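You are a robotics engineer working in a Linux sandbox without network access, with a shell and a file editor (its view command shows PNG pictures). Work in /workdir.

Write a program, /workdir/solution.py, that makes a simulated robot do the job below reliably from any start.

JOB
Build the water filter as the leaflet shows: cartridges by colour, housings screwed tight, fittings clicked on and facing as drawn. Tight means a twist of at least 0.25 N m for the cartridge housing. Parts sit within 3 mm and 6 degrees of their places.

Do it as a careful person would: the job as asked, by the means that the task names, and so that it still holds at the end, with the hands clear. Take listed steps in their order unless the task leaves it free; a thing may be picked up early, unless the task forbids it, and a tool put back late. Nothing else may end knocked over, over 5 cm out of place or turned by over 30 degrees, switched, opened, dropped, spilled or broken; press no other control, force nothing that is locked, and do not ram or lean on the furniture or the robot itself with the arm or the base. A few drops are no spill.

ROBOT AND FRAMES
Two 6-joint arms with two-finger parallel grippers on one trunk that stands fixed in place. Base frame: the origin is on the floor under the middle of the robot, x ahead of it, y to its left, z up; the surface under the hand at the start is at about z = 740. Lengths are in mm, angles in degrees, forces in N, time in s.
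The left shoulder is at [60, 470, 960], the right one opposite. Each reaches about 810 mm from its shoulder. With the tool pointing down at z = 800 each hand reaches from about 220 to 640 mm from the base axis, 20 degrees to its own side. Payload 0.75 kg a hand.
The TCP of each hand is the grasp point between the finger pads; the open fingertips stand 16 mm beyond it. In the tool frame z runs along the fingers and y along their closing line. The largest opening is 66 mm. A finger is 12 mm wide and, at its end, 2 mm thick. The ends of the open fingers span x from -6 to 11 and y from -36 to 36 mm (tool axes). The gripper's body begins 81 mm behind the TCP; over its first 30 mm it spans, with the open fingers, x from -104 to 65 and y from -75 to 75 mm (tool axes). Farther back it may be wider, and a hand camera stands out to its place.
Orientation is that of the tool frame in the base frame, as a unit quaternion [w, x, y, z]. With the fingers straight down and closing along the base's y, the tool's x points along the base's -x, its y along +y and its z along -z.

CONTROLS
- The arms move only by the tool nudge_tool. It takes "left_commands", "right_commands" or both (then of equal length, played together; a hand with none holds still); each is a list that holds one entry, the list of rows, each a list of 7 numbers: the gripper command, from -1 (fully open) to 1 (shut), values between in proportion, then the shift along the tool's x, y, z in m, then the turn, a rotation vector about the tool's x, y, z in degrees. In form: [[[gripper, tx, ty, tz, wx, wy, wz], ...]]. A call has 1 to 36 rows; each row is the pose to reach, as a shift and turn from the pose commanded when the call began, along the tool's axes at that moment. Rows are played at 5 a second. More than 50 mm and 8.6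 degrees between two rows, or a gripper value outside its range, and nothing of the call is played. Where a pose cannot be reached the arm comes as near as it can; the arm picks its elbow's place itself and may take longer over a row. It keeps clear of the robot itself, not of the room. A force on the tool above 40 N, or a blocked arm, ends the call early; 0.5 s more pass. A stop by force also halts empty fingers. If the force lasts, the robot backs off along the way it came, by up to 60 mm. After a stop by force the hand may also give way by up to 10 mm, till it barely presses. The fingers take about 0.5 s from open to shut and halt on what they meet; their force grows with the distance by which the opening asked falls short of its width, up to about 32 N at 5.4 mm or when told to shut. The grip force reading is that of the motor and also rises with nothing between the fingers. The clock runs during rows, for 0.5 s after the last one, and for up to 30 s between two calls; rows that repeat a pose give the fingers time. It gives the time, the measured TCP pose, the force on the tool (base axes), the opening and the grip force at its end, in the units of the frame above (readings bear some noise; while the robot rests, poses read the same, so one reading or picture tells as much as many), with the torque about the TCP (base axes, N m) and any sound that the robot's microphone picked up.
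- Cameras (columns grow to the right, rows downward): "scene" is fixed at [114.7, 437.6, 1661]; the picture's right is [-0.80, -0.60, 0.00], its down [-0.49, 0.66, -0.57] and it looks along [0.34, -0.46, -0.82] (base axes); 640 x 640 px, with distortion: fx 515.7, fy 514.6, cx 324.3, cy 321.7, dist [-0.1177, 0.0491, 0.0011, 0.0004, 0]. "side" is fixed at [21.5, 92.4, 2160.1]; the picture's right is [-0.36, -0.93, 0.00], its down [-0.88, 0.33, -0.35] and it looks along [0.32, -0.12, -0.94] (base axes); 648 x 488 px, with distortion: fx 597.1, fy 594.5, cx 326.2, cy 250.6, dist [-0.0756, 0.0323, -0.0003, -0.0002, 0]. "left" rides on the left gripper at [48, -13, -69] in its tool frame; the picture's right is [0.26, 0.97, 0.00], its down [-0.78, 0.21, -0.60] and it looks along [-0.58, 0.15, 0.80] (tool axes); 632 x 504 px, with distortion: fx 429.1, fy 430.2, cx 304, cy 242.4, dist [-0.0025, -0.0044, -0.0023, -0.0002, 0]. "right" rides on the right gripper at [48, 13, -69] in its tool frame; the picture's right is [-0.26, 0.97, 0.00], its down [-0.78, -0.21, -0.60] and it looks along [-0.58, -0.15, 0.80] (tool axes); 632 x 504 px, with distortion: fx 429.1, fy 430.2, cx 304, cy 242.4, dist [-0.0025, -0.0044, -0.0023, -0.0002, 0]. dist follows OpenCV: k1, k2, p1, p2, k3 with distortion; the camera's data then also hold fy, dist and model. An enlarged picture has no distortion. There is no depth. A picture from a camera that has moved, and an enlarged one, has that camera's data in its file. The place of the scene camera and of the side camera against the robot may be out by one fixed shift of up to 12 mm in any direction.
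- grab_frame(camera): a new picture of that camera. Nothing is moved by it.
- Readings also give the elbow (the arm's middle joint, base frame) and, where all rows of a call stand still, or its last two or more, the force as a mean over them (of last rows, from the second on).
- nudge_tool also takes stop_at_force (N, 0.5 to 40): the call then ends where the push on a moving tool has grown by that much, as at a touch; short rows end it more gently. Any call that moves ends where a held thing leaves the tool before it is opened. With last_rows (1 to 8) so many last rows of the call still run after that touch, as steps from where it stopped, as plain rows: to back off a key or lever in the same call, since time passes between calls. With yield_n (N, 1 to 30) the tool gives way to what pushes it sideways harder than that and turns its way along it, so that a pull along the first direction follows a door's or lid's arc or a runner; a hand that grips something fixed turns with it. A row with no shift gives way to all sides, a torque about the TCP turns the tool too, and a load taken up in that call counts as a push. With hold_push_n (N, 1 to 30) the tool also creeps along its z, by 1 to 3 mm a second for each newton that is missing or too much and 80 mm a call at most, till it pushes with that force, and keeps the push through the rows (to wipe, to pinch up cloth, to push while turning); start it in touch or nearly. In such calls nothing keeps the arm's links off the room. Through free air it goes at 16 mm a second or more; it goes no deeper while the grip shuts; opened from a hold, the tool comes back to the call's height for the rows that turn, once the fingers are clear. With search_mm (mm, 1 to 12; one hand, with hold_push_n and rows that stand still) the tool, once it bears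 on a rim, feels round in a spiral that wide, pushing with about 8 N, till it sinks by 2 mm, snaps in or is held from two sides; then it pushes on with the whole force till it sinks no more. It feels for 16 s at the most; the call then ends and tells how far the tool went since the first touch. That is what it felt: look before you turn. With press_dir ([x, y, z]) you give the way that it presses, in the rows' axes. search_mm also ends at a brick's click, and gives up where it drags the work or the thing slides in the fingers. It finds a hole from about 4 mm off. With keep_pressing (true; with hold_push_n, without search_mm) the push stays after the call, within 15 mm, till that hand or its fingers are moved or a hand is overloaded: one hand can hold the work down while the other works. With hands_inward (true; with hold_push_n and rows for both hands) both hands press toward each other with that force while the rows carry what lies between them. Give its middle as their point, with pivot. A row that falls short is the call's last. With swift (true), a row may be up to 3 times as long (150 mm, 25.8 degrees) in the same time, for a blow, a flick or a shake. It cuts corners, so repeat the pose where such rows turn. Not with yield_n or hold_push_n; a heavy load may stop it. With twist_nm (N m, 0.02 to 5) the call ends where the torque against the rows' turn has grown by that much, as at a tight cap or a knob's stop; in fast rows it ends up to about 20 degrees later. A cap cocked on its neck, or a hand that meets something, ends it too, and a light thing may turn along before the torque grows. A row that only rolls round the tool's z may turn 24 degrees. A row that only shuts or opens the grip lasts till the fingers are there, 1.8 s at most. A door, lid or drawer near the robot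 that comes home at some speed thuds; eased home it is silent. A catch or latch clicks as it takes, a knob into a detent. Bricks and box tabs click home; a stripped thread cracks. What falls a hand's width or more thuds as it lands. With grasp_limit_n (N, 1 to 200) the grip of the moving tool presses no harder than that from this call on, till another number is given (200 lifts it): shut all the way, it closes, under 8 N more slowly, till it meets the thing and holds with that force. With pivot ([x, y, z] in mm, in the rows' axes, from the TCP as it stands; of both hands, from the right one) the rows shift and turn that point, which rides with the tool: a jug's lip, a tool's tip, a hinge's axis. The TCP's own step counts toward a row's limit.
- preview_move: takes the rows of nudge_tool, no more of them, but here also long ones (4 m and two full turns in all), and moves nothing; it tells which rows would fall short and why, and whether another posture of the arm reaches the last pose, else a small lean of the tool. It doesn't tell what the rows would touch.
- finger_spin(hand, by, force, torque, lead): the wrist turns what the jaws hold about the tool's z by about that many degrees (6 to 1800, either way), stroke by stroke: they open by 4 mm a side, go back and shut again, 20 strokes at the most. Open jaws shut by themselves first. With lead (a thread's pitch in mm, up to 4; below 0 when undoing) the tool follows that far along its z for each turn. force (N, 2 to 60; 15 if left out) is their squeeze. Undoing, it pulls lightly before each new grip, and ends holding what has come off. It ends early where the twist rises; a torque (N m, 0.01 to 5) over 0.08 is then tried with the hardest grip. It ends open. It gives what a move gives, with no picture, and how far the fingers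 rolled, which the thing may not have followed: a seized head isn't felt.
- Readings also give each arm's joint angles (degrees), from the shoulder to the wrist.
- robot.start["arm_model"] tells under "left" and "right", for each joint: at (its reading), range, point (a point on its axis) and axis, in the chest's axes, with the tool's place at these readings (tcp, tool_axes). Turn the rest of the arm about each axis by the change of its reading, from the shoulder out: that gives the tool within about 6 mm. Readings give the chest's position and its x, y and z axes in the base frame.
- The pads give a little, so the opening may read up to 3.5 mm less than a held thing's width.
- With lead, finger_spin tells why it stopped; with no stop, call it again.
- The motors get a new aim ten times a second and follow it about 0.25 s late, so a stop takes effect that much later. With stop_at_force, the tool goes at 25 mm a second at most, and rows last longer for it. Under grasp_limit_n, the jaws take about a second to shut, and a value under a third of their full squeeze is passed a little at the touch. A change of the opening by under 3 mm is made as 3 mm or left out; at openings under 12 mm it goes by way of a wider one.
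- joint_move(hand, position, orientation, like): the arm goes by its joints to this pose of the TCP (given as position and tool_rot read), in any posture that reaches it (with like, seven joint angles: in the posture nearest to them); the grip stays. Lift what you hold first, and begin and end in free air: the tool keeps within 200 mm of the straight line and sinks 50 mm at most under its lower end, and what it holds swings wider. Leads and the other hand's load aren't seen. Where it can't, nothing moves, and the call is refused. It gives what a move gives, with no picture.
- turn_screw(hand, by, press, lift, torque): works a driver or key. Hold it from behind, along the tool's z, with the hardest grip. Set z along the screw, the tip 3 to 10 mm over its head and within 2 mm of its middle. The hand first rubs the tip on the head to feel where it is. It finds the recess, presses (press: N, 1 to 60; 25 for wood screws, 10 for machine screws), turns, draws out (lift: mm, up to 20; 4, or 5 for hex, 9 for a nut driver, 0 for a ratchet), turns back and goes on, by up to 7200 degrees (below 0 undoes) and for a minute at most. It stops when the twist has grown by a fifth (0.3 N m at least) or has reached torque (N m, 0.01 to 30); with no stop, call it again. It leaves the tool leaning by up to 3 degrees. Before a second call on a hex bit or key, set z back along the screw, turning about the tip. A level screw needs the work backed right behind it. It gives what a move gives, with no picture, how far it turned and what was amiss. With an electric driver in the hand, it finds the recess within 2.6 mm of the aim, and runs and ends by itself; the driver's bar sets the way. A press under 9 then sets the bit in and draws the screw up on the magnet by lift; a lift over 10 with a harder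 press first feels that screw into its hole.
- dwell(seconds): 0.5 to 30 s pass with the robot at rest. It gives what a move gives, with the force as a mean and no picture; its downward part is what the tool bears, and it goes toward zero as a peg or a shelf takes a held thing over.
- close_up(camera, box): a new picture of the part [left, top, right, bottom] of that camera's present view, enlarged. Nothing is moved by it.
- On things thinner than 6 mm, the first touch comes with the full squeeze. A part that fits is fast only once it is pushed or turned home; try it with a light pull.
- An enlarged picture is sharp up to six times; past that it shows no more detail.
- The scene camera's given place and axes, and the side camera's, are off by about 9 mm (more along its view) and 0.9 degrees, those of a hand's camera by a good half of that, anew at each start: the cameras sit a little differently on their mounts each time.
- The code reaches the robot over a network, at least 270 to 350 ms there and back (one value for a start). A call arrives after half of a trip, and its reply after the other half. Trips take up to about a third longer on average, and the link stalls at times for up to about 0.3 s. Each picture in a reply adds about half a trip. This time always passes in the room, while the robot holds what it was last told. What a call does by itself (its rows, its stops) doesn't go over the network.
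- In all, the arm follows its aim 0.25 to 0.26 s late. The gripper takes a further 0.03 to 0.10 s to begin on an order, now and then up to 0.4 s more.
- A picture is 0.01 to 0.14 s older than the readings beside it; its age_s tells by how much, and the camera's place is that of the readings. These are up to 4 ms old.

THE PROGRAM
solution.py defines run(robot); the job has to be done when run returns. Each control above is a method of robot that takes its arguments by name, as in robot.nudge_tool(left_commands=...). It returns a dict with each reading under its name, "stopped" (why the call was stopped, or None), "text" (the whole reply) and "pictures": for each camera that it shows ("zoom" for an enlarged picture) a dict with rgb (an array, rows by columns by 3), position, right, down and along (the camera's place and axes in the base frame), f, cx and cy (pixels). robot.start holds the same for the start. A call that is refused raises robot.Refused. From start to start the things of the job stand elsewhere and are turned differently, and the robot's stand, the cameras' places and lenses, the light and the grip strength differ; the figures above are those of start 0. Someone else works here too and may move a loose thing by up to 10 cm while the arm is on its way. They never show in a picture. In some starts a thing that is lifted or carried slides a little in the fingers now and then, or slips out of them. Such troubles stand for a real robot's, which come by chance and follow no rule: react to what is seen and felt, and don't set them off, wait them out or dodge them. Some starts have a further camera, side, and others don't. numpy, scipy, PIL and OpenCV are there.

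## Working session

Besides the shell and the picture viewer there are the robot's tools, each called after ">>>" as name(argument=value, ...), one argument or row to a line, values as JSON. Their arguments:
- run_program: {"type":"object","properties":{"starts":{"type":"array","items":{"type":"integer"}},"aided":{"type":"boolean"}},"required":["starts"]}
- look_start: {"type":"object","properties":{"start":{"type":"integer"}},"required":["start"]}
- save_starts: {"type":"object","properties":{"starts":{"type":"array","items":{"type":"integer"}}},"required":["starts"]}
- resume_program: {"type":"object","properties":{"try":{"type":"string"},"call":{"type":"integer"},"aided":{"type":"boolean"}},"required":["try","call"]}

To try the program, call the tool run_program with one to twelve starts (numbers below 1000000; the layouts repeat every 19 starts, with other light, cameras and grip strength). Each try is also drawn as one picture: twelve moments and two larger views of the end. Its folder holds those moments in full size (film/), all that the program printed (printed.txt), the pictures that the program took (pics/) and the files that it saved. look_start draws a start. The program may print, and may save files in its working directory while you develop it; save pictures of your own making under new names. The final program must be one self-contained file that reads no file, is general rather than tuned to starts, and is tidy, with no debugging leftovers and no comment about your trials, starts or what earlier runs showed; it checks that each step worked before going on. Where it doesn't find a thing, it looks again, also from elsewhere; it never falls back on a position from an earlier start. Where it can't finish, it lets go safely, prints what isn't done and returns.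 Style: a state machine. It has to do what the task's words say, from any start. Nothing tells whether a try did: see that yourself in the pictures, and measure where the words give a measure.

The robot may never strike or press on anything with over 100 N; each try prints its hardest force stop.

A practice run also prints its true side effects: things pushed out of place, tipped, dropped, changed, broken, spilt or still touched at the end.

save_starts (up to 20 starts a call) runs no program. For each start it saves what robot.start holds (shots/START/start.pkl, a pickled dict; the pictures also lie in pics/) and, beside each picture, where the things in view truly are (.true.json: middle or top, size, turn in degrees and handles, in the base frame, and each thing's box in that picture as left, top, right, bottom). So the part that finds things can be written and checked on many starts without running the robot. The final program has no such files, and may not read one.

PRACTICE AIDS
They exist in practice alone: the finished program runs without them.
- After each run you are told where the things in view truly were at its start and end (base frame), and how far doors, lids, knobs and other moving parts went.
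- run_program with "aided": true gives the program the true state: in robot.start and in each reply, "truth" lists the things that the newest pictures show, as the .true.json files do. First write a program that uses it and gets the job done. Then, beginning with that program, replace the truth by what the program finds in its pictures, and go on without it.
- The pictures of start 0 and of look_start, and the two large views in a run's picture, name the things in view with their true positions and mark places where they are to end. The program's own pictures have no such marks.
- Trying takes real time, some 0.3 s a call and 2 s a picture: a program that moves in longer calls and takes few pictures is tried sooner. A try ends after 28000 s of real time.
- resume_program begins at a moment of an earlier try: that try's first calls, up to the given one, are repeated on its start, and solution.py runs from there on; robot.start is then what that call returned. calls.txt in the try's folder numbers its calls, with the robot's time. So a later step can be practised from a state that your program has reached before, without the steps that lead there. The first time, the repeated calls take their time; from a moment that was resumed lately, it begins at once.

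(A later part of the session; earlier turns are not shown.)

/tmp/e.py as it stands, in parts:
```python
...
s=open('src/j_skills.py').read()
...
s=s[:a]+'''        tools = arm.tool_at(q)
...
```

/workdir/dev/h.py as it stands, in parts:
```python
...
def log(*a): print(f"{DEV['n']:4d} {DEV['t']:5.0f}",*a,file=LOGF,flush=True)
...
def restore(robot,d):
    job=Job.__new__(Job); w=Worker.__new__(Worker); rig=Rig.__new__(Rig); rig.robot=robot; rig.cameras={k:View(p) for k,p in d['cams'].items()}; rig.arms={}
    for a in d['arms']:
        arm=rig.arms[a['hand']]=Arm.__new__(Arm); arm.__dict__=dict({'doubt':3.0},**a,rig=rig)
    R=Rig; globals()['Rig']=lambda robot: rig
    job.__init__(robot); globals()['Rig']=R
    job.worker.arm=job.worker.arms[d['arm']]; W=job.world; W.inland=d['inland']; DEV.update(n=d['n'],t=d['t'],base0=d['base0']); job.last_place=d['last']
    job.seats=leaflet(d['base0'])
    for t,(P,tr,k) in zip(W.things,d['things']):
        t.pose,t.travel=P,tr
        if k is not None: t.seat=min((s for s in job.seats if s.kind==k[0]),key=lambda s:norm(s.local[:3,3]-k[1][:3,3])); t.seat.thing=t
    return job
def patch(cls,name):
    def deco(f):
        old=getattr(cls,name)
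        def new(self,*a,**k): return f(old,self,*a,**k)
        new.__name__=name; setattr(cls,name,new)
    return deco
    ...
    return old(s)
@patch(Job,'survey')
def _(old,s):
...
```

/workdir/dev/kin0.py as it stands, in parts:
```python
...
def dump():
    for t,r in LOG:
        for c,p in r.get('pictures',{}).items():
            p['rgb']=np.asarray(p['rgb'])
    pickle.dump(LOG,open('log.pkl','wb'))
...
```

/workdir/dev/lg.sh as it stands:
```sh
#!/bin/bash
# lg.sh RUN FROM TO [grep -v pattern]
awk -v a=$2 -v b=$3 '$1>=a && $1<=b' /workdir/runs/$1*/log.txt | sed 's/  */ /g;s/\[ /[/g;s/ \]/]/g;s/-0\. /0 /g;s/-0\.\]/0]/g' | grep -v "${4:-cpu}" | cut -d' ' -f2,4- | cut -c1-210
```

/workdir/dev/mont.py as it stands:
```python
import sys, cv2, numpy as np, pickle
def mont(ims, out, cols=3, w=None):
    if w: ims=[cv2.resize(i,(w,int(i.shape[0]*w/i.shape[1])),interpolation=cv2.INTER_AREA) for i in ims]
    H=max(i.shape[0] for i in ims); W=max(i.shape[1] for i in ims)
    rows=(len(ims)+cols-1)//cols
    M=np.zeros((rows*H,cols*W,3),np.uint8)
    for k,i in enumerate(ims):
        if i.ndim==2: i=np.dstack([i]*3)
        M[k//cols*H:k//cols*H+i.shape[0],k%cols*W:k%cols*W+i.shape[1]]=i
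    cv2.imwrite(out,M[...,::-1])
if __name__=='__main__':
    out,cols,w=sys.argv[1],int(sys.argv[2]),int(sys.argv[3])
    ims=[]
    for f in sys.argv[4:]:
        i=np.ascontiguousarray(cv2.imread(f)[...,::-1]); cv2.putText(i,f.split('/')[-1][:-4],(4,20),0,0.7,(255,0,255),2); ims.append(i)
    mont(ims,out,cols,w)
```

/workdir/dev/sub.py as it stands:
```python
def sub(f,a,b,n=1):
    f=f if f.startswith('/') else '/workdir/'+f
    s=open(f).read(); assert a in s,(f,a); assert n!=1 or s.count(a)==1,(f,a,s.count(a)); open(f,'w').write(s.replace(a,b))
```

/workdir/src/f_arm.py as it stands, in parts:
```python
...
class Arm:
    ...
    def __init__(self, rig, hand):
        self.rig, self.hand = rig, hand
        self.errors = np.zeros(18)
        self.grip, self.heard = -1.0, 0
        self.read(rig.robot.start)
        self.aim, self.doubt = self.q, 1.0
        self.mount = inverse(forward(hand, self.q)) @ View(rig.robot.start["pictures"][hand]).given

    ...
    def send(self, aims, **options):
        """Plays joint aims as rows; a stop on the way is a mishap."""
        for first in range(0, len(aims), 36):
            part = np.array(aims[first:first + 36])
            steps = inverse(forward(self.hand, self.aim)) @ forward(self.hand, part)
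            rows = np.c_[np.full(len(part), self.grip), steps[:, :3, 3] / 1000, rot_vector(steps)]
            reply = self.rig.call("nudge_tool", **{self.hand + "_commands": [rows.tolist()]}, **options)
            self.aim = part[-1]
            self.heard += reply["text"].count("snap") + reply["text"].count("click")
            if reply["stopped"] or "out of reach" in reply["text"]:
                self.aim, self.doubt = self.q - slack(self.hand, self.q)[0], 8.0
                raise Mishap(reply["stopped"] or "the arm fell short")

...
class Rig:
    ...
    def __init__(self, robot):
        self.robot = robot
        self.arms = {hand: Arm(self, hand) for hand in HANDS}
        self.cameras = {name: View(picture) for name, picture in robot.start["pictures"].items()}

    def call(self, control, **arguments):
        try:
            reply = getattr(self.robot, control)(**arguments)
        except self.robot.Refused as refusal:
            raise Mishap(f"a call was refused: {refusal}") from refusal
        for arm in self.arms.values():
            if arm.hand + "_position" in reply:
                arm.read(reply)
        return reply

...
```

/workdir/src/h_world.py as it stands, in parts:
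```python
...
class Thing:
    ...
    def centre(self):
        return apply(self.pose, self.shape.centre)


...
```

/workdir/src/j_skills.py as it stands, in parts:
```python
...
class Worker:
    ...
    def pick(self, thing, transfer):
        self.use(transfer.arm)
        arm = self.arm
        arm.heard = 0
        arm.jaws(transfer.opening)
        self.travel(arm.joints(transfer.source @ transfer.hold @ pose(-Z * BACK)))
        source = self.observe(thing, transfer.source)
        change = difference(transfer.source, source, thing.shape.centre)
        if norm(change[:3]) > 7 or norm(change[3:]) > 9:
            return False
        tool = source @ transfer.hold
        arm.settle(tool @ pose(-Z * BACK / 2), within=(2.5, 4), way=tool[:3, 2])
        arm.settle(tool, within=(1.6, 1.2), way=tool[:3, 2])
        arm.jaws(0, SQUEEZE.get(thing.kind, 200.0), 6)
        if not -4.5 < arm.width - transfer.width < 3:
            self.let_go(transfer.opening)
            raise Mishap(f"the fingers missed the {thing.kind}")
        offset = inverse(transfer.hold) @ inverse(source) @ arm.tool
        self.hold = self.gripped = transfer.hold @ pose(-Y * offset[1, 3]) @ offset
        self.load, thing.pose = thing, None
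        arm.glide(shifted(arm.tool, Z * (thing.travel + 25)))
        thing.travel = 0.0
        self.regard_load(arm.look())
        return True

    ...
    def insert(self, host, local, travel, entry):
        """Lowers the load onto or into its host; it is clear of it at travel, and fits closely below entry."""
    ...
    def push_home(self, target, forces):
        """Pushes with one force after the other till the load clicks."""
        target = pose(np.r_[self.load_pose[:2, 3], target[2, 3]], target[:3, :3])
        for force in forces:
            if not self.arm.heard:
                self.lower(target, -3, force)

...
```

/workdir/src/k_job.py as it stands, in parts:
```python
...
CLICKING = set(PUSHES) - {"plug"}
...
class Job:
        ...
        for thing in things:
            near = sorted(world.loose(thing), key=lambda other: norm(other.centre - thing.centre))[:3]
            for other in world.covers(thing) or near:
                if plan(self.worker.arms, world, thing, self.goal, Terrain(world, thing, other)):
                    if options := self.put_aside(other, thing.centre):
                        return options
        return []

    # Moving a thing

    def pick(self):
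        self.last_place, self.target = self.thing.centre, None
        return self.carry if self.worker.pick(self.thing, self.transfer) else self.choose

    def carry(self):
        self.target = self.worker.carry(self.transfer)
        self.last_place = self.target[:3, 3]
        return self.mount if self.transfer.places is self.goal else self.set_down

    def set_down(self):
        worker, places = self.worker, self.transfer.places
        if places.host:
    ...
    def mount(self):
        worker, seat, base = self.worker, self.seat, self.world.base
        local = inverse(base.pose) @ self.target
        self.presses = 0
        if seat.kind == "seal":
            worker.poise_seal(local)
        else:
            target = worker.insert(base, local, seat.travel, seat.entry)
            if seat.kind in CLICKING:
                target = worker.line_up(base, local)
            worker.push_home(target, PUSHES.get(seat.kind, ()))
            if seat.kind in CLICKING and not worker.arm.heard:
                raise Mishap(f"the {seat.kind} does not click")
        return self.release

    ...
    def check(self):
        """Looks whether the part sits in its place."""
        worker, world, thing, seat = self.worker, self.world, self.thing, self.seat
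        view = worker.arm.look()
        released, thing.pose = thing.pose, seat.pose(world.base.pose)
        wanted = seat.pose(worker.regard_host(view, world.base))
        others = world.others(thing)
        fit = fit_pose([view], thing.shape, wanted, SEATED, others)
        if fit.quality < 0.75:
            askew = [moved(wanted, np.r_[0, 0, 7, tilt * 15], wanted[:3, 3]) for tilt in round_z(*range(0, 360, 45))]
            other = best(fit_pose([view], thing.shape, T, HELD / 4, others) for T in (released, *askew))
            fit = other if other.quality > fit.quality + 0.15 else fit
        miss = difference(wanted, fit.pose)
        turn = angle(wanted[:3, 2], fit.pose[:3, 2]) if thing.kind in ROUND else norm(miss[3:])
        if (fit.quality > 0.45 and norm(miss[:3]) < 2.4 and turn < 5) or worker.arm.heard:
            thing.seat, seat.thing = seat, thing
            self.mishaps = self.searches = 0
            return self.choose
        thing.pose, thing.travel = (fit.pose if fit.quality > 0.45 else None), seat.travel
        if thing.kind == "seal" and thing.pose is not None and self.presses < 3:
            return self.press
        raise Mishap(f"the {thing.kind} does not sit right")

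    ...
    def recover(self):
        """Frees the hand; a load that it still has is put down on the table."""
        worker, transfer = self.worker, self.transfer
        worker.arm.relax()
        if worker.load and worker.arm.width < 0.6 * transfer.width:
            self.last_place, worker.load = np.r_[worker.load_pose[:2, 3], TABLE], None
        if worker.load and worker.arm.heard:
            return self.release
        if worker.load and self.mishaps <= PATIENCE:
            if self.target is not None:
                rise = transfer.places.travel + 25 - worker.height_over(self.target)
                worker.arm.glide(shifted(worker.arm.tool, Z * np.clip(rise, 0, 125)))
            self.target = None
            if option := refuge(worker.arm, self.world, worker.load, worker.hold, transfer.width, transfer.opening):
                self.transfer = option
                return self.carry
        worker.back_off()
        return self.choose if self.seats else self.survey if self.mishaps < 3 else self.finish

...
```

```bash
cd /workdir && python3 - <<'E'
import sys; sys.path.insert(0,'dev')
from sub import sub
sub('src/f_arm.py','self.grip, self.heard = -1.0, 0','self.grip = -1.0')
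sub('src/f_arm.py','''            self.heard += reply["text"].count("snap") + reply["text"].count("click")
''','')
sub('src/f_arm.py','''        self.robot = robot
''','''        self.robot, self.clicked = robot, False
''')
sub('src/f_arm.py','''        for arm in self.arms.values():
            if arm.hand''','''        self.clicked |= "snap" in reply["text"] or "click" in reply["text"]
        for arm in self.arms.values():
            if arm.hand''')
sub('src/j_skills.py','        arm.heard = 0\n','        self.rig.clicked = False\n')
sub('src/j_skills.py','if not self.arm.heard:','if not self.rig.clicked:')
sub('src/k_job.py','if seat.kind in CLICKING and not worker.arm.heard:','if seat.kind in CLICKING and not self.clicked:')
sub('src/k_job.py','or worker.arm.heard:','or self.clicked:')
sub('src/k_job.py','if worker.load and worker.arm.heard:','if worker.load and self.clicked:')
sub('src/k_job.py','''    # Moving a thing
''','''    # Moving a thing

    @property
    def clicked(self):
        return self.worker.rig.clicked and self.thing.kind in CLICKING and self.transfer.places is self.goal
''')
sub('dev/h.py',"rig.robot=robot; rig.cameras","rig.robot=robot; rig.clicked=False; rig.cameras")
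sub('dev/h.py',"@patch(Job,'survey')","""def pack(v): return dict(pose=v.pose,screens=[(round(v.arm.width),v.screens[0][1])],hand=v.arm.hand,q=v.q,jpg=cv2.imencode('.jpg',v.rgb[...,::-1],[cv2.IMWRITE_JPEG_QUALITY,97])[1],focal=v.focal,middle=v.middle,lens=v.lens)
@patch(World,'find')
def _(old,s,views,*a):
    pickle.dump(dict(views=[pack(v) for v in views],things=[(t.kind,t.pose) for t in s.things],inland=s.inland,args=a),open(f"find{DEV['n']:04d}.pkl",'wb'))
    miss=[t for t in s.things if t.pose is None]; old(s,views,*a)
    if len(miss)<10: log('  find',[(t.kind,None if t.pose is None else t.centre.round().tolist()) for t in miss])
@patch(Job,'survey')""")
E
cat > dev/cfg.json <<'E'
{"mishaps":4,"32":{"kinds":["seal"]},"34":{"kinds":["housing"]},"37":{"kinds":["collar","cap","faucet"]},"46":{"kinds":["collar","cap","faucet"]}}
E
dev/build.sh dev/h.py
```

```text
2334 solution.py
```

>>> run_program(
  starts=[32,34,37,46],
)

```text
start 32: the program ran to its end; ended at 340 s after 141 calls; force stops 0; side effects: none; picture: runs/034_start32/film.png
truly, at the start (base frame, mm): water filter base middle [509.0, 66.0, 770.0], turned -81.0 degrees; housing seal middle [503.0, 486.0, 766.0], turned -86.0 degrees; sediment cartridge middle [335.0, 238.0, 782.0], turned 15.0 degrees; cartridge plug middle [307.0, 290.0, 750.0], turned 77.0 degrees; housing seal middle [508.0, 418.0, 766.0], turned -86.0 degrees; carbon cartridge middle [295.0, 139.0, 782.0], turned 33.0 degrees; cartridge plug middle [700.0, 322.0, 750.0], turned 70.0 degrees; housing seal middle [512.0, 350.0, 766.0], turned -86.0 degrees; resin cartridge middle [352.0, 443.0, 782.0], turned 73.0 degrees; cartridge plug middle [376.0, 144.0, 750.0], turned 152.0 degrees;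 inlet strainer middle [659.0, 113.0, 751.0], turned -63.0 degrees; chrome collar middle [535.0, -277.0, 744.0], turned -91.0 degrees; chrome collar middle [280.0, -102.0, 744.0], turned -129.0 degrees; cartridge housing middle [581.0, -179.0, 768.0], turned 3.0 degrees; cartridge housing middle [581.0, -389.0, 768.0], turned 81.0 degrees; cartridge housing middle [453.0, -228.0, 796.0], turned -95.0 degrees
truly, at the end (base frame, mm): water filter base middle [509.0, 66.0, 770.0], turned -81.0 degrees; housing seal middle [523.0, -18.0, 772.0], turned -75.0 degrees; sediment cartridge middle [335.0, 238.0, 782.0], turned 15.0 degrees; cartridge plug middle [307.0, 290.0, 750.0], turned 77.0 degrees; housing seal middle [510.0, 65.0, 772.0], turned 120.0 degrees; carbon cartridge middle [295.0, 139.0, 782.0], turned 33.0 degrees; cartridge plug middle [700.0, 322.0, 750.0], turned 70.0 degrees; housing seal middle [496.0, 149.0, 772.0], turned 42.0 degrees; resin cartridge middle [352.0, 443.0, 782.0], turned 73.0 degrees; cartridge plug middle [376.0, 144.0, 750.0], turned 152.0 degrees; inlet strainer middle [659.0, 113.0, 751.0], turned -63.0 degrees; chrome collar middle [535.0, -277.0, 744.0], turned -91.0 degrees; chrome collar middle [280.0, -102.0, 744.0], turned -129.0 degrees; cartridge housing middle [581.0, -179.0, 768.0], turned 3.0 degrees; cartridge housing middle [581.0, -389.0, 768.0], turned 81.0 degrees; cartridge housing middle [453.0, -228.0, 796.0], turned -95.0 degrees
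The water filter is built.
seated 3 of 3 calls 141

start 34: the program ran to its end; ended at 766 s after 339 calls; force stops 0; side effects: none; picture: runs/034_start34/film.png
truly, at the start (base frame, mm): water filter base middle [560.0, -156.0, 770.0], turned -92.0 degrees; housing seal middle [553.0, 269.0, 766.0], turned -74.0 degrees; sediment cartridge middle [315.0, 54.0, 782.0], turned -129.0 degrees; cartridge plug middle [421.0, -83.0, 750.0], turned -29.0 degrees; housing seal middle [572.0, 203.0, 766.0], turned -74.0 degrees; carbon cartridge middle [355.0, -71.0, 782.0], turned -73.0 degrees; cartridge plug middle [456.0, 46.0, 750.0], turned 101.0 degrees; housing seal middle [590.0, 138.0, 766.0], turned -74.0 degrees; resin cartridge middle [392.0, 105.0, 782.0], turned 63.0 degrees; cartridge plug middle [704.0, 129.0, 750.0], turned -174.0 degrees; inlet strainer middle [444.0, -31.0, 751.0], turned 11.0 degrees; chrome collar middle [685.0, -251.0, 744.0], turned 81.0 degrees; chrome collar middle [318.0, -356.0, 744.0], turned -52.0 degrees; cartridge housing middle [595.0, -394.0, 796.0], turned -89.0 degrees; cartridge housing middle [672.0, -521.0, 768.0], turned 57.0 degrees; cartridge housing middle [511.0, -394.0, 796.0], turned -95.0 degrees
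truly, at the end (base frame, mm): water filter base middle [535.0, -130.0, 770.0], turned -103.0 degrees; housing seal middle [553.0, 269.0, 766.0], turned -74.0 degrees; sediment cartridge middle [315.0, 54.0, 782.0], turned -129.0 degrees; cartridge plug middle [421.0, -83.0, 750.0], turned -29.0 degrees; housing seal middle [572.0, 203.0, 766.0], turned -74.0 degrees; carbon cartridge middle [355.0, -71.0, 782.0], turned -73.0 degrees; cartridge plug middle [456.0, 46.0, 750.0], turned 101.0 degrees; housing seal middle [590.0, 138.0, 766.0], turned -74.0 degrees; resin cartridge middle [392.0, 105.0, 782.0], turned 63.0 degrees; cartridge plug middle [704.0, 129.0, 750.0], turned -174.0 degrees; inlet strainer middle [444.0, -31.0, 751.0], turned 11.0 degrees; chrome collar middle [685.0, -251.0, 744.0], turned 81.0 degrees; chrome collar middle [318.0, -356.0, 744.0], turned -52.0 degrees; cartridge housing middle [595.0, -394.0, 796.0], turned -89.0 degrees; cartridge housing middle [672.0, -521.0, 768.0], turned 57.0 degrees; cartridge housing middle [554.0, -48.0, 831.0], turned 72.0 degrees
Setback: the housing does not go on.
Setback: the housing does not go on.
Setback: the housing does not sit right.
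Setback: stopped in row 9 (right hand): the held thing left the tool; the commanded pose is now the measured one.
Not done: step 5: housing, step 5: housing, step 5: housing.
seated 0 of 3 calls 339

start 37: the program ran to its end; ended at 410 s after 195 calls; force stops 1, the hardest at 52 N; side effects: none; picture: runs/034_start37/film.png
truly, at the start (base frame, mm): water filter base middle [481.0, 4.0, 770.0], turned -84.0 degrees; housing seal middle [529.0, 389.0, 766.0], turned -90.0 degrees; sediment cartridge middle [293.0, 110.0, 782.0], turned 53.0 degrees; cartridge plug middle [373.0, 48.0, 750.0], turned -120.0 degrees; housing seal middle [529.0, 321.0, 766.0], turned -90.0 degrees; carbon cartridge middle [361.0, 224.0, 782.0], turned -124.0 degrees; cartridge plug middle [299.0, 207.0, 750.0], turned -179.0 degrees; housing seal middle [529.0, 253.0, 766.0], turned -90.0 degrees; resin cartridge middle [379.0, 294.0, 782.0], turned 167.0 degrees; cartridge plug middle [612.0, 282.0, 750.0], turned -63.0 degrees; inlet strainer middle [599.0, 357.0, 748.0], turned -54.0 degrees; chrome collar middle [356.0, -451.0, 744.0], turned 141.0 degrees; chrome collar middle [428.0, -232.0, 744.0], turned 70.0 degrees; cartridge housing middle [624.0, -247.0, 768.0], turned 97.0 degrees; cartridge housing middle [621.0, -435.0, 768.0], turned -159.0 degrees; cartridge housing middle [538.0, -260.0, 796.0], turned -113.0 degrees
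truly, at the end (base frame, mm): water filter base middle [480.0, 4.0, 770.0], turned -84.0 degrees; housing seal middle [529.0, 389.0, 766.0], turned -90.0 degrees; sediment cartridge middle [293.0, 110.0, 782.0], turned 53.0 degrees; cartridge plug middle [373.0, 48.0, 750.0], turned -120.0 degrees; housing seal middle [529.0, 321.0, 766.0], turned -90.0 degrees; carbon cartridge middle [361.0, 224.0, 782.0], turned -124.0 degrees; cartridge plug middle [299.0, 207.0, 750.0], turned -179.0 degrees; housing seal middle [529.0, 253.0, 766.0], turned -90.0 degrees; resin cartridge middle [379.0, 294.0, 782.0], turned 167.0 degrees; cartridge plug middle [612.0, 282.0, 750.0], turned -63.0 degrees; inlet strainer middle [599.0, 357.0, 748.0], turned -54.0 degrees; chrome collar middle [366.0, -450.0, 744.0], turned 141.0 degrees; chrome collar middle [526.0, -144.0, 774.0], turned -159.0 degrees; cartridge housing middle [624.0, -247.0, 768.0], turned 97.0 degrees; cartridge housing middle [621.0, -435.0, 768.0], turned -159.0 degrees; cartridge housing middle [538.0, -260.0, 796.0], turned -113.0 degrees
Setback: stopped in row 6 (right hand): the force on the tool passed its limit at 52 N (the readings are from after the stop); the commanded pose is now the measured one.
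Setback: the collar does not sit right.
Setback: the collar does not sit right.
Setback: the collar does not sit right.
Not done: step 8: collar, step 8: collar, step 9: faucet, step 9: cap.
seated 0 of 4 calls 195

start 46: the program ran to its end; ended at 817 s after 362 calls; force stops 0; side effects: none; picture: runs/034_start46/film.png
truly, at the start (base frame, mm): water filter base middle [490.0, 0.0, 770.0], turned -90.0 degrees; housing seal middle [530.0, 400.0, 766.0], turned -87.0 degrees; sediment cartridge middle [283.0, 218.0, 782.0], turned -47.0 degrees; cartridge plug middle [505.0, 475.0, 750.0], turned 99.0 degrees; housing seal middle [533.0, 332.0, 766.0], turned -87.0 degrees; carbon cartridge middle [365.0, 133.0, 782.0], turned 51.0 degrees; cartridge plug middle [359.0, 456.0, 750.0], turned 101.0 degrees; housing seal middle [536.0, 264.0, 766.0], turned -87.0 degrees; resin cartridge middle [392.0, 316.0, 782.0], turned -93.0 degrees; cartridge plug middle [732.0, 392.0, 750.0], turned -20.0 degrees; inlet strainer middle [308.0, 48.0, 751.0], turned 114.0 degrees; chrome collar middle [359.0, 62.0, 744.0], turned 94.0 degrees; chrome collar middle [356.0, -434.0, 744.0], turned -122.0 degrees; cartridge housing middle [564.0, -252.0, 768.0], turned -19.0 degrees; cartridge housing middle [583.0, -398.0, 768.0], turned 106.0 degrees; cartridge housing middle [390.0, -226.0, 796.0], turned -90.0 degrees
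truly, at the end (base frame, mm): water filter base middle [490.0, 0.0, 770.0], turned -90.0 degrees; housing seal middle [530.0, 400.0, 766.0], turned -87.0 degrees; sediment cartridge middle [283.0, 218.0, 782.0], turned -47.0 degrees; cartridge plug middle [505.0, 475.0, 750.0], turned 99.0 degrees; housing seal middle [533.0, 332.0, 766.0], turned -87.0 degrees; carbon cartridge middle [365.0, 133.0, 782.0], turned 51.0 degrees; cartridge plug middle [359.0, 456.0, 750.0], turned 101.0 degrees; housing seal middle [536.0, 264.0, 766.0], turned -87.0 degrees; resin cartridge middle [392.0, 316.0, 782.0], turned -93.0 degrees; cartridge plug middle [732.0, 392.0, 750.0], turned -20.0 degrees; inlet strainer middle [308.0, 48.0, 751.0], turned 114.0 degrees; chrome collar middle [460.0, -152.0, 774.0], turned -167.0 degrees; chrome collar middle [521.0, -152.0, 774.0], turned 105.0 degrees; cartridge housing middle [564.0, -252.0, 768.0], turned -19.0 degrees; cartridge housing middle [583.0, -398.0, 768.0], turned 106.0 degrees; cartridge housing middle [390.0, -226.0, 796.0], turned -90.0 degrees
Setback: the collar does not sit right.
Setback: the faucet is not found.
Setback: the faucet is not found.
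Setback: the faucet is not found.
Not done: step 9: faucet, step 9: cap.
seated 2 of 4 calls 362
```

```bash
cd /workdir && dev/lg.sh 034_start32 70 200 "cpu\|host"; echo; dev/lg.sh 034_start34 70 400 "cpu\|jaws\|host\|bring" | head -150
```

```text
70 jaws 14 -> 13.8 [-1. 1.5 2.7]
72 observe seal q0.84 s0.75 n1 [0.1 0.2 -0.9 0 0.1 0.]
75 jaws 0 -> 6.2 [2. 0.3 0.]
77 load seal q0.99 s0.61 n1 [-0.9 0.3 -0.1 -0.2 -1.8 0] w 6.2
79 load seal q1.00 s0.61 n1 [-0.1 0. -0.1 -0.2 -0.3 0.] w 6.2
79 rel [0.6 0.2 22.9 -0.5 -0.1 -0.2]
81 bring [0. 0. 16.] miss [-0.2 -1.4 0.4 0. 0.2 0.2] n 2
82 load seal q1.00 s0.61 n1 [0. 0 0 0. 0.1 0] w 6.2
82 rel [-0.1 -1.2 16.6 0.1 0.2 0.2]
87 poised [-0.5 0.2 -0.8 0.3 0. -0.2] 9 [2.6 -2.6 5.6]
88 jaws 14 -> 14.3 [-0.7 -0.4 -0.1]
90 check seal q1.00 s0.31 [0.3 0 6.5 0.4 -0.4 0.]
90 PRESS
91 jaws 48 -> 48.4 [-1. 1.3 -0.2]
96 check seal q1.00 s0.39 [0.1 -0.4 0.2 -0.2 0.1 0.2]
96 TRANSFER seal left from [499. 418. 767.] tilt 0 lean 10 w 6 -> SEAT [501. 66. 789.] tilt 0 lean 10 cost 0.9
97 jaws 14 -> 14.3 [-0.3 0.3 0.2]
99 observe seal q0.89 s0.82 n1 [0.2 -0.2 0 0. 0. 0]
102 jaws 0 -> 5.7 [0.3 0.5 -0.5]
104 load seal q1.00 s0.56 n1 [0.6 1.4 0.2 0.8 2.1 0.] w 5.7
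106 load seal q0.99 s0.56 n1 [-0.1 0 -0.2 -0.4 0.1 0.] w 5.7
106 rel [-2.6 -1.2 23.4 -0.3 0.3 -0.2]
109 bring [0. 0. 16.] miss [0. 0.3 -0.1 0 0.1 0.1] n 3
110 load seal q0.99 s0.57 n1 [0. 0 -0.1 -0.2 0.3 0.] w 5.7
110 rel [0. 0.6 15.7 -0.3 0.4 0.2]
111 poised [0.5 -0.6 2.4 0.1 0 0.3] 6 [0.7 0.4 2.1]
112 jaws 14 -> 13.8 [-0.2 0.5 -1.4]
114 check seal q1.00 s0.44 [0.5 -0.3 0.5 -0.3 -0.1 0]
114 TRANSFER seal left from [504. 351. 766.] tilt 0 lean 0 w 6 -> SEAT [487. 149. 789.] tilt 0 lean 0 cost 0.8
115 jaws 14 -> 13.8 [0.3 -0.4 2.]
117 observe seal q0.82 s0.80 n1 [0.7 -0.8 1.3 0 -0.1 0]
123 jaws 0 -> 5.7 [-0.7 1. -1.5]
125 load seal q0.99 s0.54 n1 [0.1 1.3 -0.5 -0.1 1.2 0] w 5.7
127 load seal q0.99 s0.54 n1 [0. 0. -0.2 0.2 0 0] w 5.7
127 rel [-0.9 0.8 26. 0.2 -0.2 0.]
129 bring [0. 0. 16.] miss [1. -0.8 -0.3 -0.1 0. 0] n 2
130 load seal q0.99 s0.54 n1 [0 0 0 0.1 0. 0] w 5.7
130 rel [0.8 -0.5 15.5 0. 0. 0.1]
131 poised [-0.2 -0.5 0.1 -0.1 0.1 0.2] 5 [0.7 -1.6 2.]
132 jaws 14 -> 13.5 [0.1 0.4 -0.4]
134 check seal q1.00 s0.55 [0.1 -0.2 8.6 5.8 -13. -1.7]
134 PRESS
135 jaws 48 -> 47.6 [0.4 0.1 1.6]
140 check seal q1.00 s0.48 [0.6 0.4 0.4 0.5 -0.3 0.]
141 END seated 3 mishaps 0

70 found [('base', [560.0, -157.0, 770.0]), ('leaflet', [837.0, -139.0, 875.0]), ('rack', [551.0, 196.0, 751.0]), ('seal', [555.0, 268.0, 766.0]), ('seal', [591.0, 137.0, 766.0]), ('seal', [573.0, 203.0, 766.0]
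70 left [0.7 0.6 -0.1 -2.2 -0.2 1. 4.9 3. -6.1 -0.4 0.6 -0.1 -0.1 -1.9 0.2 0.2 -0.6 0]
70 right [0.8 0.2 0.2 -2.7 -0.4 -0.1 -0.5 1.6 2.1 -0.4 0. 0 0.1 1.9 0.3 -0.2 -0.3 0.]
70 TRANSFER housing right from [511. -395. 796.] tilt 0 lean 30 w 55.0 -> SEAT [563. -73. 780.] tilt 0 lean 30 cost 0.7
74 observe housing q0.86 s1.00 n1 [-0.2 0.7 -2.2 0. 0. 0]
79 load housing q0.98 s1.00 n1 [2.4 0.8 -0.1 0.6 -1.2 0] w 54.8
82 load housing q0.88 s1.00 n1 [0.9 0 0. 0. -0.5 0.] w 54.8
82 rel [2.5 1.1 124.3 0.2 -0.8 -0.2]
84 load housing q0.93 s1.00 n1 [-0.1 0.9 -0.1 0.5 0.1 0] w 54.8
84 rel [-1.7 1.7 103.5 0.6 0.3 0.1]
86 load housing q0.98 s1.00 n1 [0 -0.8 -0.1 -0.5 0 0.] w 54.8
86 rel [-0.5 -0.5 10.9 -0.4 0.1 0]
89 lower 1.7 F0.0 [0.3 0.2 2.7 0 -0.2 0.3] F [0.6 0.9 4.9] w 54.8
90 lower -2.0 F0.0 [0.9 1.4 2.6 0.3 -0.2 0] F [2.1 0.8 5.5] w 54.8
92 load housing q0.84 s1.00 n1 [-0.8 -0.1 0 -0.1 0.5 0] w 54.8
92 rel [-0.3 0 10.5 -0.2 0.5 0]
94 lower 2.7 F0.0 [-0.3 -0.8 2.7 -0.1 0.1 0.2] F [-0.2 -0.4 1.] w 54.8
95 lower -2.0 F0.0 [1.1 1.5 2.9 0.2 -0.3 0.1] F [0.9 -0.4 5.7] w 54.8
97 load housing q0.93 s1.00 n1 [-1.5 0 0. -0.1 0.9 0] w 54.8
97 rel [-1.5 -0.3 9.5 -0.2 0.8 0.1]
99 lower 3.5 F0.0 [0.4 -0.2 3.5 -0.1 -0.1 -0.1] F [1.6 1. 3.8] w 54.8
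100 lower -2.0 F0.0 [1.6 1. 3.4 0.2 -0.3 -0.2] F [0.1 0.2 5.3] w 54.8
102 load housing q0.91 s1.00 n1 [-0.6 0.2 -0.1 0.1 0.4 0] w 54.8
102 rel [0.3 -1.6 9.4 -0.1 0.3 -0.2]
104 lower 2.7 F0.0 [-1.1 0.4 3.3 0. 0.1 -0.1] F [2.3 1.6 3.1] w 54.8
105 lower -2.0 F0.0 [0.3 1.7 3. 0.4 -0.1 0.] F [0.6 0.8 5.4] w 54.8
107 load housing q0.93 s1.00 n1 [-1. -0.8 0. -0.5 0.6 0] w 54.6
107 rel [-1.4 -0.2 9.9 -0.4 0.8 0.1]
111 lower 3.4 F0.0 [-0.7 0.1 3.6 0. 0.2 -0.1] F [0.4 -1. 3.1] w 54.6
112 lower -2.0 F0.0 [0.7 2. 3.8 0.5 -0.1 -0.2] F [1.1 0.7 6.2] w 54.6
114 load housing q0.99 s1.00 n1 [-0.7 -2. 0.1 -1.2 0.4 0] w 54.6
114 rel [0.8 -1.3 10.3 -1. 0.2 -0.1]
116 lower 2.0 F0.0 [-1.4 0.1 3.3 0 0.3 -0.2] F [-6.1 -4.6 1.6] w 54.6
117 lower -2.0 F0.0 [0.3 2.2 3.4 0.4 -0.1 0.1] F [2.2 1.2 6.1] w 54.8
119 load housing q1.00 s1.00 n1 [-0.4 -0.6 0. -0.4 0.2 0.] w 54.6
119 rel [0.2 -1.5 11.7 -0.1 0.1 0.1]
122 lower 2.7 F0.0 [-0.1 -0.4 3.8 0 0.1 0.1] F [1.1 0.6 3.6] w 54.6
123 lower -2.0 F0.0 [1.5 1.1 3.7 0.3 -0.2 -0.1] F [1.4 1.1 5.1] w 54.6
125 load housing q0.98 s1.00 n1 [-0.4 -0.6 0. -0.4 0.2 0.] w 54.6
125 rel [-0.4 -0.7 12.1 -0.4 0.3 0.2]
127 lower 3.9 F0.0 [0.8 0. 4.3 0. -0.2 -0.1] F [1.7 0.9 1.8] w 54.6
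128 lower -1.6 F0.0 [1.4 1.8 3.6 0.5 -0.4 -0.2] F [1.1 0.5 6.2] w 54.6
130 load housing q0.98 s1.00 n1 [-0.2 -0.7 0 -0.4 0.2 0.] w 54.6
130 rel [0.2 -1.2 10.2 -0.7 0.3 0.1]
132 lower 2.6 F0.0 [1.2 0 3.7 0.1 0.1 -0.4] F [4.4 1.6 5.3] w 54.6
133 lower -2.0 F0.0 [2.7 2.7 3.7 0.7 -0.4 -0.3] F [4.7 3.6 10.2] w 54.6
135 load housing q0.92 s1.00 n1 [0. -1.7 0. -1.1 0 0.] w 54.6
135 rel [-1.8 -2.5 11. -1.2 0 0.2]
138 lower 1.5 F0.0 [1.2 1. 4.4 0.2 -0.2 0] F [1. -0.6 4.6] w 54.6
139 lower -2.0 F0.0 [2.3 2.6 4.2 0.5 -0.5 -0.3] F [2.8 0.8 7.9] w 54.6
141 load housing q0.92 s1.00 n1 [-0.5 -1.3 0.1 -0.8 0.4 0.] w 54.6
141 rel [-1.5 -1.8 9.4 -1.1 0.4 -0.1]
141 MISHAP mount the housing does not go on
141 RECOVER
145 load housing q0.84 s1.00 n1 [0.2 -1.7 -0.1 -1.1 -0.1 0] w 54.6
147 lower -3.0 F0.0 [2.4 -0.1 -1. 0.3 -0.3 -0.2] F [-1.2 -0.7 4.9] w 54.6
151 observe housing q0.79 s1.00 n1 [1.7 -4. -1.5 0 0.1 0.]
151 TRANSFER housing right from [442. -656. 794.] tilt 0 lean 30 w 55.0 -> SEAT [563. -73. 780.] tilt 0 lean 30 cost 0.7
154 observe housing q0.89 s1.00 n1 [-0.5 -0.2 -0.3 0.1 -0.1 0]
159 load housing q0.93 s1.00 n1 [0 1.4 0.2 0.5 0.6 0] w 55.0
161 load housing q0.93 s1.00 n1 [-0.4 0.2 0 0.1 0.2 0] w 55.0
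161 rel [-2. 0.1 124.3 0.1 0 0.1]
164 load housing q1.00 s1.00 n1 [-0.7 0.2 0. 0.1 0.4 0] w 55.0
164 rel [-1.8 0.6 104.2 0 0.6 -0.1]
166 load housing q0.95 s1.00 n1 [-0.1 -0.4 0 -0.2 0. 0] w 55.0
166 rel [0.8 -0.1 9.8 -0.4 0.1 0]
169 lower 1.2 F0.0 [1. 0.3 3.3 0.1 0 -0.1] F [1.1 1.5 1.5] w 55.0
170 lower -2.0 F0.0 [3.1 1.5 2.3 0.6 -0.4 -0.2] F [2.3 1.6 6.5] w 55.0
172 load housing q0.95 s1.00 n1 [-0.9 0.2 0 0. 0.6 0] w 55.0
172 rel [1.1 0.3 13.2 0.2 0.4 0.1]
174 lower 2.8 F0.0 [0. -0.1 3.8 0 0 0.2] F [1.5 1.5 1.5] w 55.0
175 lower -2.0 F0.0 [1.4 1.3 3. 0.5 -0.2 0] F [2.9 2.6 7.1] w 55.0
177 load housing q0.98 s1.00 n1 [0.1 0 0 0 0 0] w 55.0
177 rel [-0.3 -0.4 11.1 0.2 0. -0.2]
179 lower 1.7 F0.0 [-0.3 1. 3.1 0.1 0.2 0.2] F [2.4 1.3 6.4] w 55.0
180 lower -2.0 F0.0 [1.6 3.7 3.3 0.7 -0.3 -0.1] F [5.1 3.5 9.7] w 55.0
182 load housing q0.95 s1.00 n1 [-1.1 -0.9 0.1 -0.6 0.7 0] w 55.0
182 rel [-2.4 -0.7 11.2 -0.7 0.8 0.2]
186 lower 2.2 F0.0 [0. 1.3 3.6 0.2 0. 0.1] F [2.7 0.7 5.9] w 55.0
187 lower -2.0 F0.0 [1.3 2.3 3.6 0.4 -0.3 -0.1] F [2. 1.3 7.5] w 55.0
189 load housing q0.98 s1.00 n1 [-1.1 -0.4 0 -0.3 0.6 0] w 55.0
189 rel [-1.3 -1.4 10.8 -0.4 0.7 -0.1]
191 lower 3.6 F0.0 [-0.5 -0.1 4.2 -0.1 0 0.2] F [-1.6 -0.7 1.1] w 55.0
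192 lower -1.9 F0.0 [2.2 2.3 3.8 0.7 -0.5 -0.1] F [-3.5 -1.1 4.5] w 55.0
194 load housing q0.95 s1.00 n1 [-1.6 -1.4 0. -0.9 1. 0] w 55.0
194 rel [-2.4 -1.7 11.2 -1. 1. 0.1]
197 lower 2.7 F0.0 [0.5 0.5 3.6 -0.1 0. -0.2] F [1.6 1.3 4.] w 55.0
198 lower -2.0 F0.0 [2. 2. 3.7 0.3 -0.2 -0.3] F [0.4 0.4 5.7] w 55.0
200 load housing q0.98 s1.00 n1 [-0.5 -0.3 0 -0.2 0.2 0] w 55.0
200 rel [0.5 0 11.3 -0.2 0.2 -0.1]
202 lower 0.4 F0.0 [0.2 1.5 3.6 0.2 0 -0.1] F [1.8 0.5 4.5] w 55.0
204 load housing q0.93 s1.00 n1 [0. -1. 0.1 -0.6 0 0.] w 55.0
204 rel [-0.4 -1. 10.4 -0.8 0.2 -0.1]
206 lower 3.6 F0.0 [-0.8 0.4 4.8 0.1 0.1 -0.1] F [1.9 0.9 2.] w 55.0
207 lower -1.9 F0.0 [1.1 2.2 3.2 0.6 -0.3 -0.2] F [2.8 0.8 8.2] w 55.0
209 load housing q0.93 s1.00 n1 [-0.6 -0.6 0. -0.4 0.4 0.] w 55.0
209 rel [-1.3 -1.4 10.9 -0.3 0.5 -0.2]
212 lower 3.5 F0.0 [-0.4 1.2 5.4 0.1 0 0.1] F [2.3 1.3 2.5] w 55.0
213 lower -2.0 F0.0 [1.4 1.5 3.1 0.4 -0.2 -0.2] F [1.5 1.5 7.3] w 55.0
215 load housing q0.93 s1.00 n1 [-0.2 -0.5 0 -0.3 0.1 0.] w 55.0
215 rel [0.7 -2.1 9.4 -0.3 0.1 -0.1]
216 lower 3.9 F0.0 [0.8 -0.8 6.4 -0.1 -0.1 -0.3] F [1.6 1.3 1.5] w 55.0
217 lower -1.6 F0.0 [1.5 0.6 3.4 0.2 -0.2 -0.4] F [1.3 0.4 5.3] w 55.0
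219 load housing q0.95 s1.00 n1 [-0.2 -0.3 0 -0.2 0.1 0] w 55.0
219 rel [0.3 0.8 9.9 -0.4 0.1 0]
219 MISHAP mount the housing does not go on
219 RECOVER
223 load housing q0.91 s1.00 n1 [0.8 -0.6 0. -0.3 -0.5 0] w 55.0
225 lower -3.0 F0.0 [-0.2 1.4 -0.8 0.2 -0.1 -0.1] F [1.3 -1.2 3.5] w 55.0
229 observe housing q0.81 s1.00 n1 [-1.6 -2.6 -2.1 0 0.2 0.]
229 TRANSFER housing right from [438. -654. 794.] tilt 0 lean 30 w 55.0 -> SEAT [563. -73. 780.] tilt 0 lean 30 cost 0.7
232 observe housing q0.89 s1.00 n1 [0 -0.1 0.2 0.1 0 -0.1]
237 load housing q0.98 s1.00 n1 [-0.3 2.4 0.2 1.2 0.4 0] w 55.0
239 load housing q0.98 s1.00 n1 [0.2 0.5 0 0.3 -0.2 0.] w 55.0
239 rel [-0.1 -0.8 121.8 0.3 -0.1 -0.2]
241 load housing q0.95 s1.00 n1 [0.3 0.4 0. 0.2 -0.2 0.] w 55.0
241 rel [0.5 1. 103.5 0.3 0 0.2]
243 load housing q0.93 s1.00 n1 [0.2 -0.8 -0.1 -0.5 -0.1 0] w 55.0
243 rel [-0.6 -1.4 11. -0.7 -0.2 0.1]
245 lower 2.6 F0.0 [-1.9 0. 1.9 0 0.4 0] F [-0.4 0.3 1.2] w 55.0
246 lower -2.0 F0.0 [-1. 0.2 -3.1 0.1 0.5 -0.6] F [-0.4 -1.4 10.1] w 55.0
252 observe housing q0.61 s0.53 n5 [-0.3 1.6 1.8 0.4 -0.6 -1.2]
259 turn False 0.24 [-2.5 -4.2 7.9] at 8 of 10 lean 40.0 [-3.1 1.3 -0.6]
263 turn False 0.10 [-8.6 -7.3 9.3] at 8 of 10 lean 40.0 [-4.4 1.6 0.2]
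271 turn False 0.08 [-3.2 -5. 8.6] at 8 of 10 lean 40.0 [-4.1 1.6 -0.1]
275 turn False 0.08 [-3.6 -4.2 7.8] at 8 of 10 lean 40.0 [-3.9 1.9 0.]
284 turn False 0.09 [-5. -5.8 7.5] at 9 of 10 lean 40.0 [-3.9 1.9 -0.6]
291 turn False 0.13 [-4.7 -5.9 8.4] at 8 of 10 lean 40.0 [-4. 2. 0.6]
299 turn False 0.20 [-4.9 -4.7 8.5] at 8 of 10 lean 40.0 [-4.5 2.2 -0.2]
308 turn False 0.06 [-4.4 -5.3 8.5] at 9 of 10 lean 40.0 [-5.2 1.8 -0.8]
312 turn False 0.25 [-4.1 -5.4 7.9] at 7 of 10 lean 40.0 [-5.3 2.4 -0.6]
319 turn True 0.53 [-2. -5.4 6.1] at 8 of 10 lean 40.0 [-4.4 -1.8 -11.]
322 check housing q0.52 s0.69 [-0.8 -3.3 6.4 -2.8 15.3 0.4]
322 MISHAP check the housing does not sit right
322 RECOVER
325 TRANSFER housing right from [562. -76. 831.] tilt 1 lean 29 w 55.0 -> SEAT [563. -73. 780.] tilt 0 lean 30 cost 0.7
328 observe housing q0.87 s1.00 n5 [-13.2 -0.9 -1.9 1.9 0.5 121.6]
328 TRANSFER housing right from [549. -77. 829.] tilt 0 lean 30 w 55.0 -> SEAT [563. -73. 780.] tilt 0 lean 30 cost 0.7
332 observe housing q0.85 s0.93 n1 [0.1 -0.1 0.4 -0.2 0.2 0.4]
337 load housing q0.81 s1.00 n28 [-7.1 -1.2 -7.9 -0.5 4.4 -0.1] w 56.3
338 !! stopped in row 9 (right hand): the held thing left the tool; the commanded pose is now the measured one
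338 MISHAP carry stopped in row 9 (right hand): the held thing left the tool; the commanded pose is now the measured one
338 RECOVER
339 END seated 0 mishaps 4
```

```bash
cd /workdir && grep -l "search_mm" runs/*/calls.txt dev/*.py | head; dev/lg.sh 034_start34 82 100 "cpu\|jaws\|bring" | grep host; dev/lg.sh 034_start34 239 330 "cpu\|jaws\|bring" | grep host; ls runs/034_start34/*.jpg | head -70 | xargs -n1 basename | tr '\n' ' '; python3 dev/mont.py v/m.png 2 632 runs/034_start34/p0086look_housing.jpg runs/034_start34/p0243look_housing.jpg runs/034_start34/p0252obs_housing.jpg runs/034_start34/p0322chk_housing.jpg
```

```text
82 host base q0.98 s0.27 n1 [-0.3 0.7 0.1 -0.1 0.1 0.1]
84 host base q0.98 s0.26 n1 [0.1 0.6 0.3 -0.2 0.2 0.]
86 host base q0.93 s0.30 n1 [0 0.3 0.2 -0.1 0. 0]
92 host base q0.93 s0.29 n1 [0.1 0.4 0 -0.1 0.1 0]
97 host base q0.92 s0.29 n1 [-0.3 0.2 -0.1 -0.1 0.1 -0.1]
239 host base q0.99 s0.25 n1 [0 0.6 0.1 -0.1 0.2 0.1]
241 host base q0.97 s0.28 n1 [0 0.5 0.2 -0.1 0.1 0.1]
243 host base q0.94 s0.32 n1 [0.4 0.6 0.8 0.1 0 -0.1]
322 host base q0.15 s0.13 n1 [-0.3 -0.6 0.1 0 0. 0.]
p0074obs_housing.jpg p0079look_housing.jpg p0082look_housing.jpg p0084look_housing.jpg p0086look_housing.jpg p0092look_housing.jpg p0097look_housing.jpg p0102look_housing.jpg p0107look_housing.jpg p0114look_housing.jpg p0119look_housing.jpg p0125look_housing.jpg p0130look_housing.jpg p0135look_housing.jpg p0141look_housing.jpg p0145look_housing.jpg p0151obs_housing.jpg p0154obs_housing.jpg p0159look_housing.jpg p0161look_housing.jpg p0164look_housing.jpg p0166look_housing.jpg p0172look_housing.jpg p0177look_housing.jpg p0182look_housing.jpg p0189look_housing.jpg p0194look_housing.jpg p0200look_housing.jpg p0204look_housing.jpg p0209look_housing.jpg p0215look_housing.jpg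 p0219look_housing.jpg p0223look_housing.jpg p0229obs_housing.jpg p0232obs_housing.jpg p0237look_housing.jpg p0239look_housing.jpg p0241look_housing.jpg p0243look_housing.jpg p0252obs_housing.jpg p0322chk_housing.jpg p0328obs_housing.jpg p0332obs_housing.jpg p0337look_housing.jpg 
```

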